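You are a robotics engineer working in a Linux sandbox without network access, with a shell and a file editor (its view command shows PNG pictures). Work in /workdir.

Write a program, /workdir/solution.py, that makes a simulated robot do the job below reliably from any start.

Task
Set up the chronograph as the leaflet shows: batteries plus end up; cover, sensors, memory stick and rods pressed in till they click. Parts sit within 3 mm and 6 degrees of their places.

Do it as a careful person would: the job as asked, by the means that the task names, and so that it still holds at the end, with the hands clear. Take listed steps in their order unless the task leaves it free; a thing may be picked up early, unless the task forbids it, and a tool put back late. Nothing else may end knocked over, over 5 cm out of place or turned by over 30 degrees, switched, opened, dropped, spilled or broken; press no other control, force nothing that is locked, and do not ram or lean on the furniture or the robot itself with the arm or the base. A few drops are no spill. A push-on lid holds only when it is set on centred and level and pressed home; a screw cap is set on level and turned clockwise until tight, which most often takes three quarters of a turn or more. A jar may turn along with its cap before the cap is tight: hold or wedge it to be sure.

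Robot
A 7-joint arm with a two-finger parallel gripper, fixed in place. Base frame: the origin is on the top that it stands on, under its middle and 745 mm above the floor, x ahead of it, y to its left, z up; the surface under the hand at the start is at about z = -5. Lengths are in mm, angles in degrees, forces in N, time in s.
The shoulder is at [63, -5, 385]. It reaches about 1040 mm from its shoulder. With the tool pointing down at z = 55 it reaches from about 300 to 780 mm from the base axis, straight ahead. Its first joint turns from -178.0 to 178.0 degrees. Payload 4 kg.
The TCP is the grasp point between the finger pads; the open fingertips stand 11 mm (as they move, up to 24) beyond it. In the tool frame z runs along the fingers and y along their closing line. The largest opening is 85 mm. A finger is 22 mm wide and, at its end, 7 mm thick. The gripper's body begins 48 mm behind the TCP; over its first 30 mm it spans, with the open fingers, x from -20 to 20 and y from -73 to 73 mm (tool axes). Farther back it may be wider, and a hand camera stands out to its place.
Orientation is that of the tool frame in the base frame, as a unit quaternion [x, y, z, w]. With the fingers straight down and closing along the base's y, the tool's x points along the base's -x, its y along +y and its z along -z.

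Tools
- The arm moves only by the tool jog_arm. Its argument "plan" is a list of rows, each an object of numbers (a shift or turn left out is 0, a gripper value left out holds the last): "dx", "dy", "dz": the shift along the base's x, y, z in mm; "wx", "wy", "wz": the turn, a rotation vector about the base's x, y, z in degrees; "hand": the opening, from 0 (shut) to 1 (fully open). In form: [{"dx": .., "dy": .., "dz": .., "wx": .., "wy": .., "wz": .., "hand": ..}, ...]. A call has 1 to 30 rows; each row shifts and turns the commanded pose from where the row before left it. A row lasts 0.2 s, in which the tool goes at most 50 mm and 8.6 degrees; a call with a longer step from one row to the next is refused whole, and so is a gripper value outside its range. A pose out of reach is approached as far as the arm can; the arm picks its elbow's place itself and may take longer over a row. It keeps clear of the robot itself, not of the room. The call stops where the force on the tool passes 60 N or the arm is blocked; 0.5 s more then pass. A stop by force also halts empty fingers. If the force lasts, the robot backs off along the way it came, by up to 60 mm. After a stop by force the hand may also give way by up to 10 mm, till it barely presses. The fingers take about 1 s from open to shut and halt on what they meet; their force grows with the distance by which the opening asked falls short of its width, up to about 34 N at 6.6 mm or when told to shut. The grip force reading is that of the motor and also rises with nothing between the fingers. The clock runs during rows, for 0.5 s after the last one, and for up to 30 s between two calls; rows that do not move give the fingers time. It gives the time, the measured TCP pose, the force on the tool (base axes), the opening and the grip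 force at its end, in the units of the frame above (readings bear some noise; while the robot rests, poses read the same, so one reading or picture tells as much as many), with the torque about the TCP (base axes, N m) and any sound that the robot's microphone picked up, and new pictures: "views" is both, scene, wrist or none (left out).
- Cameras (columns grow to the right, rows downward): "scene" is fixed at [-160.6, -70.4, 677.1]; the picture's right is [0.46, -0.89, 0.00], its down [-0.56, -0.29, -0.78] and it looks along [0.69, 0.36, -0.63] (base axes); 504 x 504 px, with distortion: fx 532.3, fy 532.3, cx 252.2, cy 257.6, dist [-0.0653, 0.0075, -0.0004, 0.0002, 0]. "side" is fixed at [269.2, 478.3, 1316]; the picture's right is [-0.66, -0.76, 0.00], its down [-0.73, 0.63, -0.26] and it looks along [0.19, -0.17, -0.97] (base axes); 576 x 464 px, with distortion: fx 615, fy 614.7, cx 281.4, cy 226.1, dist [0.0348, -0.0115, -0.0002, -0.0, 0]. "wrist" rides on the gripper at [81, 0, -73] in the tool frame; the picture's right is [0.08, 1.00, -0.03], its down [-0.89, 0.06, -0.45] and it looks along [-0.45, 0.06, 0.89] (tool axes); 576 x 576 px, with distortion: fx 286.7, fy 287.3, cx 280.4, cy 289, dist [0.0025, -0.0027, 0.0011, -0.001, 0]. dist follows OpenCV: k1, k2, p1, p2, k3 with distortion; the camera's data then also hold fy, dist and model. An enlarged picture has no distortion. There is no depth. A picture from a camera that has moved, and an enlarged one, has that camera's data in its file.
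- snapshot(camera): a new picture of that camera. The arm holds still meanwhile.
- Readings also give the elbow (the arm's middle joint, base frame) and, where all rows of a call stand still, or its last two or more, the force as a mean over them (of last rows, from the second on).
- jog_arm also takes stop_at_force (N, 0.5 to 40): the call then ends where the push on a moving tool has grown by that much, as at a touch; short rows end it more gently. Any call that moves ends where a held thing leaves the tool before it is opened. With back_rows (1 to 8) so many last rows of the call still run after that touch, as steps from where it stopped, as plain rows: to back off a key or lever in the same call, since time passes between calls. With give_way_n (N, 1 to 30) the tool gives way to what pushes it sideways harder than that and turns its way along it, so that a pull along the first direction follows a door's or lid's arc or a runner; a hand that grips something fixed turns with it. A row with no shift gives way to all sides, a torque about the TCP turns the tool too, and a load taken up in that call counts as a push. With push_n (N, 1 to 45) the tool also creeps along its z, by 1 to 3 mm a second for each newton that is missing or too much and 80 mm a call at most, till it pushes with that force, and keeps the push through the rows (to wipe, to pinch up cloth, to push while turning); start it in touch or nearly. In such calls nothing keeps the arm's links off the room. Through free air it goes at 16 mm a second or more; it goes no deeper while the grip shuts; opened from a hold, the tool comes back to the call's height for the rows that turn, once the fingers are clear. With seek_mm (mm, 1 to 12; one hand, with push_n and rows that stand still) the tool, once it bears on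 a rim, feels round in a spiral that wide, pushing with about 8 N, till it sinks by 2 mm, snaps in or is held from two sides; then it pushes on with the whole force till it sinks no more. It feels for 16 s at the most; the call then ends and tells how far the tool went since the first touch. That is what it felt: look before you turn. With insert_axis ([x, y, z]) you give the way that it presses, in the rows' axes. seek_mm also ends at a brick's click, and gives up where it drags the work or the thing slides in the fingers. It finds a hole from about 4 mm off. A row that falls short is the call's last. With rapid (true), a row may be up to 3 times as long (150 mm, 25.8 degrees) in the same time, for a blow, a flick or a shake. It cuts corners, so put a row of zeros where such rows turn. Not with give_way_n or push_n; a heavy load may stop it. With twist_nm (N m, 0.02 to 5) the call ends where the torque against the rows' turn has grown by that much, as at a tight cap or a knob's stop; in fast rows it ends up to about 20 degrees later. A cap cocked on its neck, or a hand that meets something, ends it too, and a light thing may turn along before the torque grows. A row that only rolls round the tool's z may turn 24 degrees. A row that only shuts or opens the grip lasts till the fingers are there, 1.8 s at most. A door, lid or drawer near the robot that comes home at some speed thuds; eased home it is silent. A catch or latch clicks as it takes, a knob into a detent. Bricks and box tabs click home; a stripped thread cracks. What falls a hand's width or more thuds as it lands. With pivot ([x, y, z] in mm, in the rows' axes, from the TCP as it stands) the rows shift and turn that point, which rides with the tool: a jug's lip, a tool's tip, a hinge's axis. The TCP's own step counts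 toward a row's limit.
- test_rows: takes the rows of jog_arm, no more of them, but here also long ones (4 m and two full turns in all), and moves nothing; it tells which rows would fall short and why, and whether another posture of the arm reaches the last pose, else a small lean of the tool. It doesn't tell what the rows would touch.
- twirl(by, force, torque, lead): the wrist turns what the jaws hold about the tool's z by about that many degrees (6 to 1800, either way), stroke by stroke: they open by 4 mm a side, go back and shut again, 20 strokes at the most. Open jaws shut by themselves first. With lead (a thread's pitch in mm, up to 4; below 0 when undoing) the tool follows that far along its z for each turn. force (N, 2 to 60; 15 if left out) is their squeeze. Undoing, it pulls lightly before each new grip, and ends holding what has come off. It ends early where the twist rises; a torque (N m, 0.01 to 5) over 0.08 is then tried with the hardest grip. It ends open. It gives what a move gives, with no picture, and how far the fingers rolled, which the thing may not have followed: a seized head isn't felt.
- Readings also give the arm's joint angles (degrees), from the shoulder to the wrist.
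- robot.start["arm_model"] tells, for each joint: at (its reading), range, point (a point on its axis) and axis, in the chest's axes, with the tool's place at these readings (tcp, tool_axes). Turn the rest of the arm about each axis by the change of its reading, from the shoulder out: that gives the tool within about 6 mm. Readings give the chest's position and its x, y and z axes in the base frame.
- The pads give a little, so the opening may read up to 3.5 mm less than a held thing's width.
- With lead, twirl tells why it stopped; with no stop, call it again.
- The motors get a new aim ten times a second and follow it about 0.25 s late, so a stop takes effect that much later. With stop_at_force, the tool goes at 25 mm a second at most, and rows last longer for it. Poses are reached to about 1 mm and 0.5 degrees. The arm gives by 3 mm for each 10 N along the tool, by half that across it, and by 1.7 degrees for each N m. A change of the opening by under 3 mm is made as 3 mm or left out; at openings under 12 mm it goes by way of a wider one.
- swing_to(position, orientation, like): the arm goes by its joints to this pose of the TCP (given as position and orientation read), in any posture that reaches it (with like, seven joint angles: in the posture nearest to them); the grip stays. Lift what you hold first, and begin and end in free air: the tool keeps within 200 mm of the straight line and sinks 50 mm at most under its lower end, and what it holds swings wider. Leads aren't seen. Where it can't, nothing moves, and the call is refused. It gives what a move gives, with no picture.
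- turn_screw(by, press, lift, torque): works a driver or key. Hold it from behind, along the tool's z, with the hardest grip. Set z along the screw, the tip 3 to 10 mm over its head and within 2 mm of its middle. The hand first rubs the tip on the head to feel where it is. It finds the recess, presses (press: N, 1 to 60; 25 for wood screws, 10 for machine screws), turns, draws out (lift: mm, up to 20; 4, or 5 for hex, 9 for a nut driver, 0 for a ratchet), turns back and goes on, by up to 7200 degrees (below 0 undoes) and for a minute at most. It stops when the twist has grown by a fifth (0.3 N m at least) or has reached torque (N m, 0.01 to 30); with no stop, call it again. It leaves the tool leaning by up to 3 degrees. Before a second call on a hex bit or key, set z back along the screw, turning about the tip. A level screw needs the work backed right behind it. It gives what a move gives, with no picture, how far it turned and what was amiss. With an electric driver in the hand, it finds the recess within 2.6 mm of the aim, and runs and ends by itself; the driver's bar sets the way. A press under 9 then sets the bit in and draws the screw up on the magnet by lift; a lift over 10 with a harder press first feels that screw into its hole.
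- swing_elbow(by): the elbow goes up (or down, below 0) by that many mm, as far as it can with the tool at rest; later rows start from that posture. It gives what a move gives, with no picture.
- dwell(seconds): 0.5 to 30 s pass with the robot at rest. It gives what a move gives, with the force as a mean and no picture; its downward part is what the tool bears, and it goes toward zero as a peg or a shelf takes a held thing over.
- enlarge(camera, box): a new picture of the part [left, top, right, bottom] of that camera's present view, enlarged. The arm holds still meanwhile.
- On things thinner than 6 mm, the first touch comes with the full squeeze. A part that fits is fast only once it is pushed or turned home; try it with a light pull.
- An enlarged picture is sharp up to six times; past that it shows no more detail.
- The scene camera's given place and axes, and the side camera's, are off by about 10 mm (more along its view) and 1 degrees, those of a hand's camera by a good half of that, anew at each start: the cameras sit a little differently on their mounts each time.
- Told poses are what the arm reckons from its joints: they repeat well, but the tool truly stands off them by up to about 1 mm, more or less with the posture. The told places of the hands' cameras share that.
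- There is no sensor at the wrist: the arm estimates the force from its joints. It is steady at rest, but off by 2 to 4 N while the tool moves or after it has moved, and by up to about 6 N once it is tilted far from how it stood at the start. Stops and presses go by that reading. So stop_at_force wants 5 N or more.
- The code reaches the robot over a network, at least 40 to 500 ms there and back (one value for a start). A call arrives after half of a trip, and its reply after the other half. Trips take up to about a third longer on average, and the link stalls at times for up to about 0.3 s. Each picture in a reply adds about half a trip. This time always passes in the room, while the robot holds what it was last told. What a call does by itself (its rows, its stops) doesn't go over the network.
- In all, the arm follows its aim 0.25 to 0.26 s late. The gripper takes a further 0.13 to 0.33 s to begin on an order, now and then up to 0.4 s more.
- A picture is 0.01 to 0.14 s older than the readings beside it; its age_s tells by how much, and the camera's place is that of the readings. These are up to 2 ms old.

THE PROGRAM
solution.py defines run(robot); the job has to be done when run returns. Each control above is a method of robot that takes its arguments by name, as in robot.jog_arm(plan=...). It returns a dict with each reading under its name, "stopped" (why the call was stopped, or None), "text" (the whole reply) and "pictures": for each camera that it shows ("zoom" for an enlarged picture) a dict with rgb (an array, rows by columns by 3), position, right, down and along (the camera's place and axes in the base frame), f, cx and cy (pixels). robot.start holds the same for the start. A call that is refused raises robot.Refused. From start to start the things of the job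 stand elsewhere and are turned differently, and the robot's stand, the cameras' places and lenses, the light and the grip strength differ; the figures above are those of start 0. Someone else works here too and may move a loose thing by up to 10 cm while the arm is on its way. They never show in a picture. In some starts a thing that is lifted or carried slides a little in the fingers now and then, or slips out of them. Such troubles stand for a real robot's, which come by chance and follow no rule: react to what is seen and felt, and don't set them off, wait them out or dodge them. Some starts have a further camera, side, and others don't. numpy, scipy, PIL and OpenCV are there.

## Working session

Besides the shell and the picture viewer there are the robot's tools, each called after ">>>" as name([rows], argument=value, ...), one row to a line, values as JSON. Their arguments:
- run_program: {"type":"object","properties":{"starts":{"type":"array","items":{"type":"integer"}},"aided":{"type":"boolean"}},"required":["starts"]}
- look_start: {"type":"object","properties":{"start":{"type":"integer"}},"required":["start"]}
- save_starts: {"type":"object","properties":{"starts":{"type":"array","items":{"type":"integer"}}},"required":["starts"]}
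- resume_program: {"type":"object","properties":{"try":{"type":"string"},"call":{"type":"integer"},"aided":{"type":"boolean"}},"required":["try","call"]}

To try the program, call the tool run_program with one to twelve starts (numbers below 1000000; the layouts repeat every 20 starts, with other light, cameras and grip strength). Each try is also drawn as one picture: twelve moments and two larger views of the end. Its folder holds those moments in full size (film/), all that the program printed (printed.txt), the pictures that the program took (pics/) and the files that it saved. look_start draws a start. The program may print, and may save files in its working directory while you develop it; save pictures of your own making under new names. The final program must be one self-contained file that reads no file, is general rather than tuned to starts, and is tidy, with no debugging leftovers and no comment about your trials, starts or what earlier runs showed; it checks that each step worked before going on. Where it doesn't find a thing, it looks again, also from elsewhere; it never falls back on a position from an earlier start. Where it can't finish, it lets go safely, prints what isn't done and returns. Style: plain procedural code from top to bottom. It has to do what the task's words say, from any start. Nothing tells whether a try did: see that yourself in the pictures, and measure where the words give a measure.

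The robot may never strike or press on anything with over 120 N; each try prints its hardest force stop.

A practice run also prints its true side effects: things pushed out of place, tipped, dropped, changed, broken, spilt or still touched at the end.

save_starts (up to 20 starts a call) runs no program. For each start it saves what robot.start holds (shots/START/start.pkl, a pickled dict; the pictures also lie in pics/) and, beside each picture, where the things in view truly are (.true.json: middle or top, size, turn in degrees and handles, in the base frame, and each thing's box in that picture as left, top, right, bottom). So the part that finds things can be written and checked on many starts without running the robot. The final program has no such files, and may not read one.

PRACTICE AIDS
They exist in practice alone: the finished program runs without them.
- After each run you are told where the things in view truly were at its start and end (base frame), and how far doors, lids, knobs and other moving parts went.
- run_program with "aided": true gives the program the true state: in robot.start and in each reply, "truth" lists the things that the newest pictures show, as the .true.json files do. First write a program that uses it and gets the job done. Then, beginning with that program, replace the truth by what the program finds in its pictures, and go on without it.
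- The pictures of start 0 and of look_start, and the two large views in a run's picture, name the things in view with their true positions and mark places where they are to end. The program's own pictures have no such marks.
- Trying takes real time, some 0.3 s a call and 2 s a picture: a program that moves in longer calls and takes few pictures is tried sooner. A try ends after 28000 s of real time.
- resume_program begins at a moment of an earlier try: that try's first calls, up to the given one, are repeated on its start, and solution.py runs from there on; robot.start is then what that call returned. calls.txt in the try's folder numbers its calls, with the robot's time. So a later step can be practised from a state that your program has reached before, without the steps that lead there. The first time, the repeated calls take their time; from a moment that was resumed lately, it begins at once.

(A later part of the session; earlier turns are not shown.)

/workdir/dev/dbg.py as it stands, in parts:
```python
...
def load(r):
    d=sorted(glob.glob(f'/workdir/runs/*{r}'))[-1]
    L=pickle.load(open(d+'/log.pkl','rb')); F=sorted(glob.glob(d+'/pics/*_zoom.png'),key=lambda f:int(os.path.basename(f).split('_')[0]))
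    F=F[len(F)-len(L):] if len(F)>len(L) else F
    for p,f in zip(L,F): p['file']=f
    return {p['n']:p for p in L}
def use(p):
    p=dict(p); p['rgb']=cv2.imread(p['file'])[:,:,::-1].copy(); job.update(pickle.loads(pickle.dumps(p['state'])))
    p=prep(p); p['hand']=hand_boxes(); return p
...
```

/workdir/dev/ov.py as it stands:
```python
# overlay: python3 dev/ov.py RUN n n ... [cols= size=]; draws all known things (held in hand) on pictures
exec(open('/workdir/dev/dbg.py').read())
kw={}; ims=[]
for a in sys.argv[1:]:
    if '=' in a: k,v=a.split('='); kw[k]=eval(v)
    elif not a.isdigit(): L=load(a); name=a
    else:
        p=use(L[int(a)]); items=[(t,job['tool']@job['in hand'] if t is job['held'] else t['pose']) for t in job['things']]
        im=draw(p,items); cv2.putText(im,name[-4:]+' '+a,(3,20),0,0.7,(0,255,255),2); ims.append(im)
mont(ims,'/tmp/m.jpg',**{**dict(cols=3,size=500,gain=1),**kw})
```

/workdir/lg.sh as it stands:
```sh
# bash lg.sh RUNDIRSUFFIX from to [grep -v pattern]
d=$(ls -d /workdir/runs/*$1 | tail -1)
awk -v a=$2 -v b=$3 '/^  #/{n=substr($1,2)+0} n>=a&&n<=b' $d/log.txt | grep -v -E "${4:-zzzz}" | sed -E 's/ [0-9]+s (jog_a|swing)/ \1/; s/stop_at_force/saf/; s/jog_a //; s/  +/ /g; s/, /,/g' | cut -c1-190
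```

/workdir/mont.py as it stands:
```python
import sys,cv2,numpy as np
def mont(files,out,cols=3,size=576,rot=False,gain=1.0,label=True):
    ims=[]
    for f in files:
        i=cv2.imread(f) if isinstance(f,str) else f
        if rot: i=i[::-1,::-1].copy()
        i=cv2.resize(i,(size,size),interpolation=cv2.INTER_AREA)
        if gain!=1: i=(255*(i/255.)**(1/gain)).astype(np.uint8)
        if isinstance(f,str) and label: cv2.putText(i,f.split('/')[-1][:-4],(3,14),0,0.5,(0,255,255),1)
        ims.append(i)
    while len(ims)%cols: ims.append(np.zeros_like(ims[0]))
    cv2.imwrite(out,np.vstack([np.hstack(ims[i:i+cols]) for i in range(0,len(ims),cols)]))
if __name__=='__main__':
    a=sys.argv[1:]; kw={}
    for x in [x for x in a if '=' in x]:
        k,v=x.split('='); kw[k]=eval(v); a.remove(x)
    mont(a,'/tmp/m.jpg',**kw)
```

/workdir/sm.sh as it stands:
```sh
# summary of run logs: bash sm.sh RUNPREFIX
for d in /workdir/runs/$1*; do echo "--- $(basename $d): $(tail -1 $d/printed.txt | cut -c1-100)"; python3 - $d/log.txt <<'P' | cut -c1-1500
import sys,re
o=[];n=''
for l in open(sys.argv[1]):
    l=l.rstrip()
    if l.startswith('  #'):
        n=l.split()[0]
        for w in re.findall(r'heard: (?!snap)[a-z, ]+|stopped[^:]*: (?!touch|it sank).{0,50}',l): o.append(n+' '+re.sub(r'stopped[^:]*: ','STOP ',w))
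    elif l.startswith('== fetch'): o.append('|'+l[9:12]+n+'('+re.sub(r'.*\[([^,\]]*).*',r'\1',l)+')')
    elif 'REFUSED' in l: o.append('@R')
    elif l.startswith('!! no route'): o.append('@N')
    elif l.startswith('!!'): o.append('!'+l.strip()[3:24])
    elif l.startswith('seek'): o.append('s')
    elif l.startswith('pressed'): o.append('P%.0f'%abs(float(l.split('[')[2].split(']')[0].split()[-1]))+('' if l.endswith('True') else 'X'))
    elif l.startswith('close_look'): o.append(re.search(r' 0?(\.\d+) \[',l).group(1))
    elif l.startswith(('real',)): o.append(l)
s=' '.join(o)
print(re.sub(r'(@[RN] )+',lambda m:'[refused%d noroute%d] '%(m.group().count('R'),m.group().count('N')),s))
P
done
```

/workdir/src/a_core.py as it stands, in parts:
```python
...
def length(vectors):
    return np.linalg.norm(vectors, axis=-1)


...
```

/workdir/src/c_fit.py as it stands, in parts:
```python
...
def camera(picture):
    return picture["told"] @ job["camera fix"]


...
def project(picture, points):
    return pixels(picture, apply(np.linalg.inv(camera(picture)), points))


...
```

>>> run_program(starts=[32,33], aided=true)

```text
start 32: the program ran to its end; ended at 1022 s after 528 calls; force stops 0; side effects: none; picture: runs/020_start32/film.png
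truly, at the start (base frame, mm): chronograph base middle [256.0, 266.0, 14.0], turned -8.0 degrees; battery middle [351.0, 152.0, 19.0], turned 54.0 degrees; battery middle [546.0, 353.0, 19.0], turned -149.0 degrees; battery middle [771.0, 279.0, 19.0], turned 47.0 degrees; light screen middle [450.0, 239.0, 0.0], turned -7.0 degrees; light screen middle [526.0, 242.0, 0.0], turned -9.0 degrees; green sensor middle [723.0, -10.0, 8.0], turned -12.0 degrees; red sensor middle [670.0, 28.0, 8.0], turned -85.0 degrees; battery cover middle [353.0, 366.0, 9.0], turned -169.0 degrees; memory stick middle [684.0, 112.0, 29.0], turned -175.0 degrees; screen rod middle [626.0, 107.0, 73.0], turned -124.0 degrees; screen rod middle [621.0, 164.0, 73.0], turned -52.0 degrees; screen rod middle [616.0, 221.0, 73.0], turned 169.0 degrees; screen rod middle [611.0, 278.0, 73.0], turned 59.0 degrees; blind slat middle [837.0, -270.0, 383.0], turned to 0.0 degrees (shut -2.0, open 82.0)
truly, at the end (base frame, mm): chronograph base middle [256.0, 266.0, 14.0], turned -8.0 degrees; battery middle [290.0, 284.0, 31.0], turned 18.0 degrees; battery middle [260.0, 288.0, 31.0], turned -127.0 degrees; battery middle [660.0, 370.0, 0.0], turned 65.0 degrees; light screen middle [375.0, 250.0, 147.0], turned -8.0 degrees; light screen middle [138.0, 283.0, 147.0], turned -8.0 degrees; green sensor middle [138.0, 283.0, 32.0], turned -8.0 degrees; red sensor middle [374.0, 249.0, 32.0], turned -8.0 degrees; battery cover middle [288.0, 412.0, 11.0], turned 172.0 degrees; memory stick middle [309.0, 227.0, 42.0], turned 172.0 degrees; screen rod middle [380.0, 288.0, 81.0], turned -84.0 degrees; screen rod middle [369.0, 210.0, 81.0], turned -80.0 degrees; screen rod middle [144.0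, 322.0, 81.0], turned -175.0 degrees; screen rod middle [133.0, 244.0, 81.0], turned 46.0 degrees; reducer ring middle [61.0, 373.0, 1.0], turned -121.0 degrees; red paddle middle [44.0, 285.0, -2.0], turned -4.0 degrees
truly, parts that move: blind slat turns from -2 (shut) to 82 (open) degrees: 0 at the start, 0 to 0 on the way, 0 at the end
failed battery
failed cover
The chronograph is set up.

start 33: the program ran to its end; ended at 2175 s after 1117 calls; force stops 0; side effects: cg screen1 was dropped, not set down; picture: runs/020_start33/film.png
truly, at the start (base frame, mm): chronograph base middle [121.0, 307.0, 16.0], turned 16.0 degrees; battery middle [476.0, 471.0, 21.0], turned -149.0 degrees; battery middle [642.0, 477.0, 21.0], turned 17.0 degrees; battery middle [697.0, 178.0, 21.0], turned 96.0 degrees; light screen middle [343.0, 287.0, 3.0], turned 4.0 degrees; light screen middle [304.0, 414.0, 3.0], turned -175.0 degrees; green sensor middle [542.0, 548.0, 11.0], turned 174.0 degrees; red sensor middle [672.0, 248.0, 11.0], turned 44.0 degrees; battery cover middle [216.0, 435.0, 11.0], turned -152.0 degrees; memory stick middle [475.0, 229.0, 30.0], turned -174.0 degrees; screen rod middle [422.0, 223.0, 71.0], turned -31.0 degrees; screen rod middle [416.0, 276.0, 71.0], turned 74.0 degrees; screen rod middle [411.0, 329.0, 71.0], turned 124.0 degrees; screen rod middle [406.0, 382.0, 71.0], turned -100.0 degrees; chronograph leaflet middle [254.0, 607.0, 125.0], turned 11.0 degrees; chronograph parts block middle [441.0, 305.0, 8.0], turned 6.0 degrees
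truly, at the end (base frame, mm): chronograph base middle [121.0, 307.0, 16.0], turned 16.0 degrees; battery middle [143.0, 337.0, 32.0], turned 163.0 degrees; battery middle [88.0, 319.0, 32.0], turned 49.0 degrees; battery middle [115.0, 328.0, 32.0], turned 98.0 degrees; light screen middle [16.0, 277.0, 54.0], turned 6.0 degrees; light screen middle [228.0, 344.0, 54.0], turned -161.0 degrees; green sensor middle [15.0, 276.0, 33.0], turned 17.0 degrees; red sensor middle [228.0, 339.0, 33.0], turned 16.0 degrees; battery cover middle [107.0, 405.0, 13.0], turned 168.0 degrees; memory stick middle [227.0, 299.0, 36.0], turned -78.0 degrees; screen rod middle [205.0, 446.0, 67.0], turned -8.0 degrees; screen rod middle [417.0, 260.0, 25.0], turned 6.0 degrees; screen rod middle [163.0, 436.0, 2.0], turned 54.0 degrees; screen rod middle [178.0, 400.0, 22.0], turned 138.0 degrees; chronograph leaflet middle [254.0, 609.0, 125.0], turned 10.0 degrees; reducer ring middle [-85.0, 337.0, 6.0], turned -106.0 degrees
truly, parts that move: blind slat turns from -2 (shut) to 82 (open) degrees: 0 at the start, 0 to 0 on the way, 0 at the end
failed cover
failed stick
failed rod
failed rod
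failed rod
failed rod
failed screen
failed screen
The chronograph is set up.
```

```bash
cd /workdir; bash sm.sh 020 | cut -c1-3000; grep -h DROP runs/020*/log.txt
```

```text
--- 020_start32: The chronograph is set up.
|bat#63(2.7) .42 !DROP battery [685.33  !dropped !find_again battery |bat#89() !find_again battery |bat#91() !find_again battery |bat#93() !find_again battery |bat#95() !find_again battery |bat#97() !find_again battery !MOUNT FAILED battery |bat#99(1.7) .48 P1 .53 |bat#127(1.8) .49 !DROP battery [349.79  !dropped !find_again battery |bat#142(1.8) .47 P1 .5 |cov#171(2.0) .6 !DROP cover [293.98 32 !dropped !find_again cover |cov#196() !find_again cover |cov#198() !find_again cover |cov#200() !find_again cover |cov#202() !find_again cover |cov#204() !find_again cover !MOUNT FAILED cover |gre#206(2.5) .49 !grasp failed 0.0 31.0 !find_again green sens |gre#225(1.8) .5 P33 |red#260(1.7) .61 !DROP red sensor [676. #274 heard: thud !dropped !find_again red sensor |red#277(1.7) .61 P16 |sti#310(2.6) .55 |rod#336(2.4) .4 P14 |rod#367(1.9) .39 P19 |rod#398(1.7) .4 P14 |rod#430(1.6) .39 s P17 |scr#464(1.8) .66 P0 .6 |scr#494(7.2) .69 P1 .5 real 757 cpu 94
--- 020_start33: The chronograph is set up.
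[refused0 noroute1] |bat#72(2.5) .37 P2 .46 |bat#101(2.0) .46 P0 .47 |bat#134(2.0) .42 !DROP battery [148.46  !dropped !find_again battery |bat#155(2.1) .25 !find_again battery |bat#160(2.1) .25 s P3 .46 |cov#189(2.1) .56 !DROP cover [123.05 33 !dropped !find_again cover |cov#214() !find_again cover |cov#216() !find_again cover |cov#218() !find_again cover |cov#220() !find_again cover |cov#222() !find_again cover !MOUNT FAILED cover |gre#224(3.3) .6 P21 |red#257(1.7) .49 P33 |sti#294(2.7) .56 !DROP stick [467.05 23 #308 heard: thud !dropped !find_again stick !find_again block |sti#319(7.7) .32 !find_again stick |sti#324(7.7) .37 P0X P2X !NOT SEATED stick Fals |sti#361(1.8) .11 !find_again stick !find_again base |sti#374() !find_again stick |sti#376() !find_again stick |sti#378() !find_again stick |sti#380() !find_again stick !MOUNT FAILED stick |rod#382(3.3) .42 !DROP rod [245.05 400. !dropped !find_again rod !find_again block |rod#405() !find_again rod |rod#407() !find_again rod |rod#409() !find_again rod |rod#411() !find_again rod |rod#413() !find_again rod !MOUNT FAILED rod |rod#415(2.4) .31 !DROP rod [172.86 374. !dropped !find_again rod !find_again block |rod#440() !find_again rod |rod#442() !find_again rod |rod#444() !find_again rod |rod#446() !find_again rod |rod#448() !find_again rod !MOUNT FAILED rod |rod#450(1.7) .35 !DROP rod [292.52 292. !dropped !find_again rod !find_again block |rod#473(1.7) .36 !insert failed !insert failed !insert failed !insert failed !put_as
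!! DROP battery [685.33 345.2   82.77]
!! DROP battery [349.79 157.29  68.9 ]
!! DROP cover [293.98 321.43  99.28]
!! DROP red sensor [676.48  28.74 103.59]
!! DROP battery [148.46 342.58 105.72]
!! DROP cover [123.05 339.54 113.05]
!! DROP stick [467.05 239.57 231.5 ]
!! DROP rod [245.05 400.51 159.82]
!! DROP rod [172.86 374.12 141.36]
!! DROP rod [292.52 292.79 146.15]
!! DROP rod [414.67 276.63 138.45]
```

View /workdir/runs/020_start33/film.png

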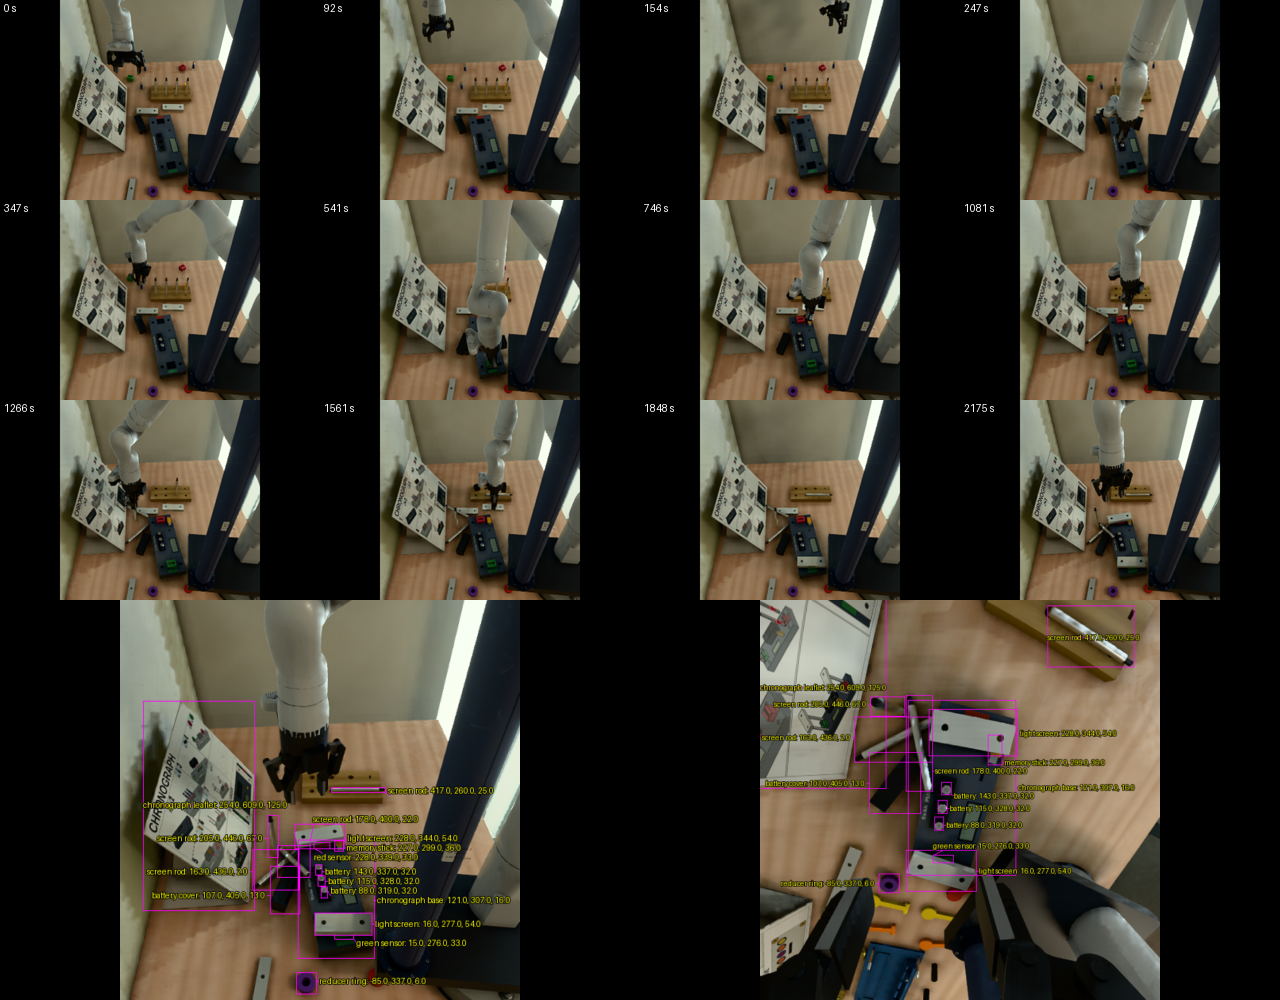

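```bash
cd /workdir && python3 - runs/020_start33/log.txt <<'P'
import sys,re
n=0;o=[]
for l in open(sys.argv[1]):
    if l.startswith('  #'): n=int(l.split()[0][1:])
    elif n>470 and l.startswith(('==','!!','close_look','in_hand')): o.append('#%d '%n+l.strip()[:32])
print(' | '.join(o)[:3500])
P
python3 dev/ov.py 020_start32 88 195 020_start33 213 318 373 404 439 472 cols=4 size=400
```

```text
#473 == fetch rod (115, -38) [1.7, 1. | #476 close_look rod 0.36 [-0.89  1.03 | #483 in_hand rod 0.76 [ 0.06 -0.12 -0 | #485 in_hand rod 0.81 [ 0.07 -0.03 -0 | #490 !! insert failed | #494 in_hand rod 0.84 [ 0.07 -0.06 -0 | #499 !! insert failed | #503 in_hand rod 0.82 [ 0.06 -0.06 -0 | #508 !! insert failed | #512 in_hand rod 0.82 [ 0.05 -0.07 -0 | #517 !! insert failed | #519 !! put_aside 48 | #522 in_hand rod 0.74 [ 0.05 -0.11 -0 | #526 !! find_again rod | #528 == fetch rod (115, -38) [1.7, 1. | #532 close_look rod 0.29 [-0.41  1.23 | #532 !! find_again rod | #534 == fetch rod (115, -38) [1.7, 1. | #537 close_look rod 0.31 [-0.8   0.25 | #544 in_hand rod 0.75 [ 0.07  0.02 -0 | #547 in_hand rod 0.79 [ 0.07 -0.01 -0 | #552 !! insert failed | #556 in_hand rod 0.82 [ 0.08 -0.02 -0 | #561 !! insert failed | #565 in_hand rod 0.82 [ 0.07 -0.06 -0 | #570 !! insert failed | #574 in_hand rod 0.81 [ 1.44  0.13 -1 | #579 !! insert failed | #581 !! put_aside 48 | #584 in_hand rod 0.74 [ 0.02 -0.01 -0 | #588 !! find_again rod | #590 == fetch rod (115, -38) [1.7, 1. | #594 close_look rod 0.31 [-0.74  0.59 | #594 !! find_again rod | #596 == fetch rod (115, -38) [1.7, 1. | #599 close_look rod 0.3 [-0.96  0.89  | #606 in_hand rod 0.81 [ 0.04  0.14 -0 | #609 in_hand rod 0.79 [ 0.03  0.18 -0 | #614 !! insert failed | #618 in_hand rod 0.84 [ 0.03  0.19 -0 | #623 !! insert failed | #627 in_hand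 rod 0.78 [ 0.03  0.2  -0 | #632 !! insert failed | #636 in_hand rod 0.8 [ 0.03  0.19 -0. | #641 !! insert failed | #643 !! put_aside 48 | #646 in_hand rod 0.81 [ 0.04  0.14 -0 | #650 !! find_again rod | #652 == fetch rod (115, -38) [1.7, 1. | #655 close_look rod 0.29 [-0.4   0.57 | #655 !! find_again rod | #657 == fetch rod (115, -38) [1.7, 1. | #660 close_look rod 0.31 [-0.51  1.25 | #667 in_hand rod 0.77 [ 0.02  0.05 -1 | #670 in_hand rod 0.81 [ 0.01  0.11 -1 | #675 !! insert failed | #679 in_hand rod 0.82 [ 0.    0.15 -1 | #684 !! insert failed | #688 in_hand rod 0.81 [ 1.34  0.41 -2 | #692 !! insert failed | #696 in_hand rod 0.8 [-0.02  0.01 -0. | #700 !! insert failed | #702 !! put_aside 48 | #705 in_hand rod 0.75 [ 0.   -0.01 -1 | #709 !! find_again rod | #711 == fetch rod (115, -38) [1.7, 1. | #714 close_look rod 0.29 [-0.69  0.76 | #714 !! find_again rod | #716 == fetch rod (115, -38) [1.7, 1. | #719 close_look rod 0.32 [-0.63  0.97 | #726 in_hand rod 0.79 [ 0.06  0.06 -0 | #729 in_hand rod 0.77 [ 0.04  0.06 -0 | #734 !! insert failed | #738 in_hand rod 0.85 [ 1.5   0.31 -2 | #743 !! insert failed | #747 in_hand rod 0.82 [ 0.01 -0.04 -0 | #752 !! insert failed | #756 in_hand rod 0.82 [ 0.   -0.02 -0 | #761 !! insert failed | #763 !! put_aside 48 | #766 in_hand rod 0.68 [ 0.01 -0.05 -0 | #770 !! find_again rod | #772 !! MOUNT FAILED rod | #772 == fetch rod (115, 38) [1.7, 1.7 | #775 close_look rod 0.34 [-2.01 -0.02 | #782 in_hand rod 0.77 [ 0.06  0.02  0 | #783 !! DROP rod [414.67 276.63 138.4 | #785 !! dropped | #785 !! find_again rod | #785 !! find_again block | #835 == fetch rod (115, 38) [] | #835 !! find_again rod | #837 == fetch rod (115, 38) [] | #837 !! find_again rod | #839 == fetch rod (115, 38) [] | #839 !! find_again rod | #841 == fetch rod (115, 38)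 [] | #841 !! find_again rod | #843 == fetch rod (115, 38) [] | #843 !! find_again rod | #845 !! MOUNT FAILED rod | #845 == fetch screen (-115, 0) [2.5,  | #848 close_look screen 0.63 [-1.07  0 | #855 in_hand screen 0.92 [ 0.03 -0.   | #857 in_hand screen 0.98 [ 0.03 -0.02 | #879 !! NOT SEATED screen Traceback (most recent call last):
  File "/workdir/dev/ov.py", line 8, in <module>
    p=use(L[int(a)]); items=[(t,job['tool']@job['in hand'] if t is job['held'] else t['pose']) for t in job['things']]
          ~^^^^^^^^
KeyError: 88
```

View /tmp/m.jpg

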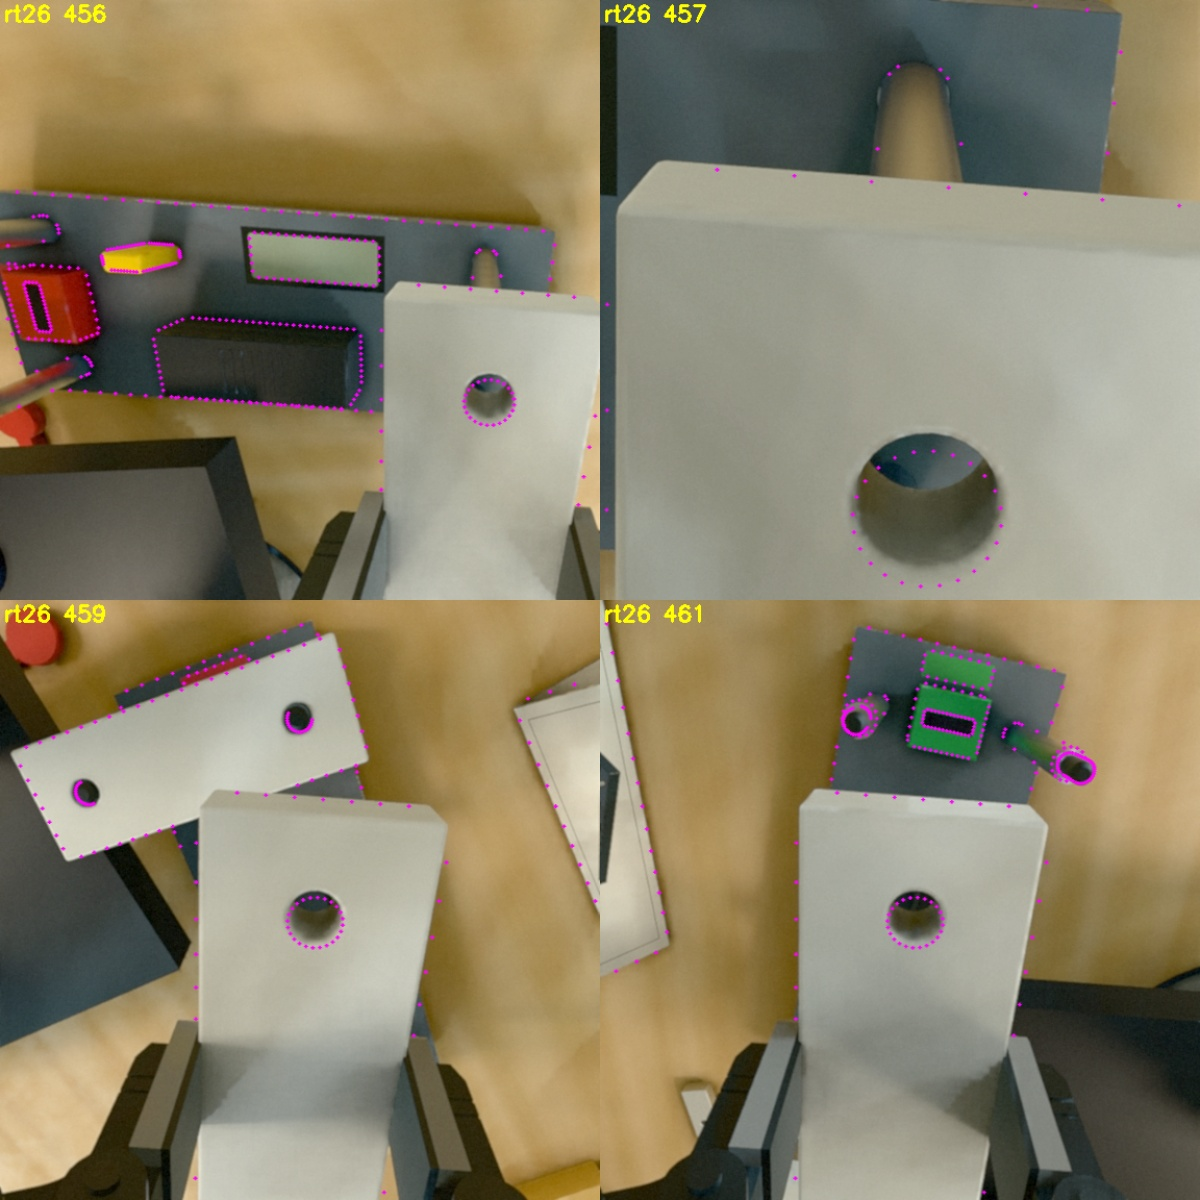

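```bash
cd /workdir && sed -i 's/p=use(L\[int(a)\]);/p=use(L[min(n for n in L if n>=int(a))]);/' dev/ov.py && python3 dev/ov.py 020_start32 90 197 020_start33 215 320 375 406 441 836 cols=4 size=400; bash lg.sh 020_start33 324 362 'saf=12' | head -70
```

```text
 #324 pic look_at/find_again
 merit 0.41 [ 0.89 -1.18 -0. 0. 0. 1.32]
== fetch stick (55,-30) [7.7,8.4,8.6]
 #325 d=[0,0,0] -> [439.5,257.8,294.2] F [0.6,0.1,1.8] w 20.9
 #326 swing -> [493.7,239.2,106.6] F [1.0,-0.7,0.7] w 20.9 q [ 26 58 1 73 -7 68 -13]
 #327 pic close_look/fetch
close_look stick 0.37 [-13.54 3.33 -0. 0. 0. 6.06]
 #328 saf=12 d=[-27.9,3.2,-40.0] -> [465.6,241.9,67.0] F [0.7,1.6,0.2] w 20.9
 #329 saf=12 d=[-5.5,-1.7,-15.3] -> [460.0,240.6,52.0] F [0.6,2.1,2.0] w 20.9
 #330 saf=12 d=[-1.9,-0.9,-6.0] -> [457.9,239.2,46.2] F [1.3,1.2,0.8] w 20.9
creep err [-0.21 -0.48 0.16 0. -0.05 0.13]
 #331 d=[0,0,0] -> [458.1,239.2,46.4] F [1.3,1.7,1.1] w 8.4
 #332 saf=35 d=[0.0,0.0,8.0] -> [458.5,238.9,53.8] F [-1.1,-0.4,-0.3] w 8.4
 #333 d=[13.2,3.3,37.6] -> [471.9,242.0,91.2] F [-0.2,0.7,-0.3] w 8.4
 #334 pic check_in_hand/mount
 first 0.83 [ 0. -0.11 -0.01 0.01 0.01 -0.15 -1.82 -0.02]
in_hand stick 0.83 [-0.62 -0.11 -1.72 0.01 0.01 -0.15] 1.8
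 #335 swing -> [471.1,242.3,241.5] F [0.9,0.8,-1.2] w 8.4 q [ 27 46 0 72 -4 82 -12]
 #336 swing -> [196.6,299.9,164.3] F [0.7,1.5,-1.7] w 8.4 q [ 53 36 -2 114 -15 48 -26]
 #337 swing -> [197.4,299.5,124.3] F [-0.9,0.4,-0.9] w 8.4 q [ 54 41 -1 114 -17 42 -23]
 #338 pic check_in_hand/set_in
 first 0.43 [ 0.03 -0.04 0.01 0. 0. -0.05 3.67 0.14]
in_hand stick 0.58 [ 3.85 0.39 -0.36 -0.41 12.96 1.36] 9.4
 #339 pic check_base/set_in
 #340 pic check_base/set_in
base 0.8 [ 0.18 -0.59 0. 0. 0. 0.03]
 #341 saf=12 d=[-9.1,-2.7,-33.1] -> [188.3,296.6,91.2] F [-0.5,0.2,-0.4] w 8.4
 #342 saf=12 d=[-0.5,-0.4,-6.1] -> [188.0,296.7,85.7] F [0.0,1.9,1.6] w 8.4
 #343 saf=12 d=[-0.2,-0.5,-4.6] -> [187.4,295.8,81.0] F [-0.1,2.0,0.2] w 8.4
creep err [-0.43 -0.35 -0.12 0.02 0.23 0.32] rim 11.6
 #344 saf=7 d=[0.4,0.4,-21.4] -> [187.4,295.4,60.3] F [0.4,1.5,1.3] w 8.4
touch [-0.43 -0.75 -7.25 -0.05 -0.14 -0.12]
 #345 d=[0,0,0] -> [187.3,295.3,59.2] F [-0.1,1.6,1.2] w 17.5
 #346 d=[31.2,9.0,50.4] -> [219.1,304.7,110.1] F [-0.6,2.4,0.7] w 17.5
 #347 d=[0,0,0] -> [218.8,304.6,109.9] F [-0.5,2.6,0.7] w 0.0
 #348 swing -> [180.3,293.6,167.8] F [2.7,0.8,-1.3] w 0.0 q [ 66 26 -2 129 2 24 8]
 #349 swing -> [180.1,294.3,127.6] F [1.2,-1.9,-0.1] w 0.0 q [ 67 33 -1 130 2 17 8]
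touch stick 0.0
 #350 saf=12 d=[0.1,-0.4,-19.7] -> [180.1,294.1,107.4] F [-0.6,1.0,-1.6] w 0.0
 #351 saf=12 d=[0.1,-0.2,-5.5] -> [180.4,293.8,102.3] F [2.3,-0.1,-0.3] w 0.0
 #352 saf=7 d=[-0.2,0.1,-22.4] -> [180.5,293.2,79.7] F [0.1,0.7,-0.5] w 0.0
touch [ 0.34 -0.67 -8.18 0. 0. -0.08]
pressed [ 0.34 -0.67 -8.18 0. 0. -0.08] [-2.2 0.8 -0.2] False
 #353 d=[0.0,0.0,0.0] -> [180.5,293.1,79.9] F [0.1,0.8,-0.7] w 0.0
 #354 d=[-0.3,0.8,58.0] -> [179.5,294.3,138.7] F [0.3,0.1,0.9] w 0.0
 #355 d=[0,0,0] -> [179.4,294.1,138.4] F [0.3,-0.1,0.9] w 0.0
 #356 swing -> [180.5,293.5,128.3] F [-1.0,0.5,0.5] w 0.0 q [ 66 33 -2 131 3 17 8]
touch stick 0.0
 #357 saf=12 d=[-0.3,0.4,-20.4] -> [179.7,294.4,107.8] F [1.1,-0.3,0.7] w 0.0
 #358 saf=12 d=[0.5,-0.5,-5.9] -> [179.9,293.7,101.4] F [1.8,1.4,2.4] w 0.0
 #359 saf=7 d=[0.3,0.2,-21.5] -> [180.8,294.0,80.5] F [0.8,1.0,0.5] w 0.0
touch [ 0.64 0.13 -7.38 0.07 -0.09 -0. ]
pressed [ 0.64 0.13 -7.38 0.07 -0.09 -0. ] [-1. -0.4 -1.9] False
 #360 d=[0.0,0.0,0.0] -> [180.7,293.8,80.5] F [0.7,0.8,0.3] w 0.0
 #361 d=[-0.5,0.1,57.4] -> [179.6,294.2,138.3] F [1.4,0.4,0.9] w 0.0
!! NOT SEATED stick False
== fetch stick (55,-30) [1.8,1.8,2.0]
 #362 d=[0,0,0] -> [179.5,294.0,138.0] F [1.4,0.5,1.0] w 30.0
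```

View /tmp/m.jpg

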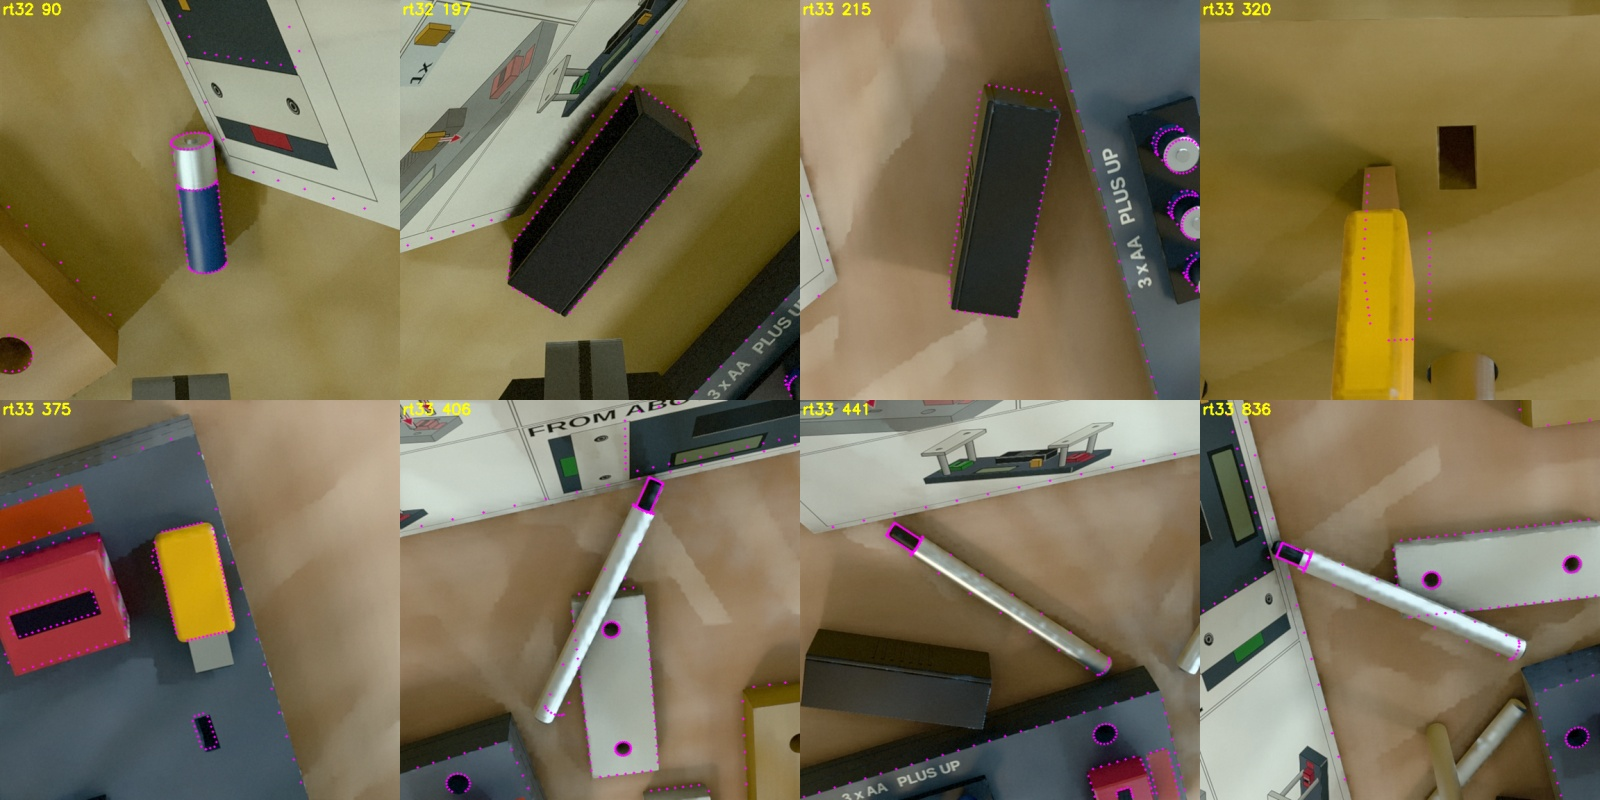

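```bash
cd /workdir && cat > /tmp/a.py <<'E'
exec(open('/workdir/dev/dbg.py').read())
ims=[]
for r,ns in (('020_start32',(197,175)),('020_start33',(215,441,193)),('019_start30',(164,))):
    L=load(r)
    for n in ns:
        p=use(L[min(k for k in L if k>=n)])
        t=[t for t in p['truth'] if t['name']=='battery cover'][0]
        if n==197: print(t)
        c=project(p,np.array(t['centre'],float))[0]; h=int(58*p['f']/length(camera(p)[:3,3]-t['centre']))
        im=cv2.getRectSubPix(p['rgb'],(2*h,2*h),tuple(c.tolist()))[:,:,::-1]
        ims.append((255*np.clip(im/110.,0,1)**0.7).astype(np.uint8))
mont(ims,'/tmp/m.jpg',cols=3,size=450,gain=1)
print(p['rgb'].shape, cv2.__version__)
E
python3 /tmp/a.py
```

```text
{'name': 'battery cover', 'centre': [288.0, 412.0, 11.0], 'size': [101.0, 36.0, 32.0], 'yaw': 172.0, 'tilt': 90, 'foot_top_z': [-7.0, 29.0]}
(576, 576, 3) 4.12.0
```

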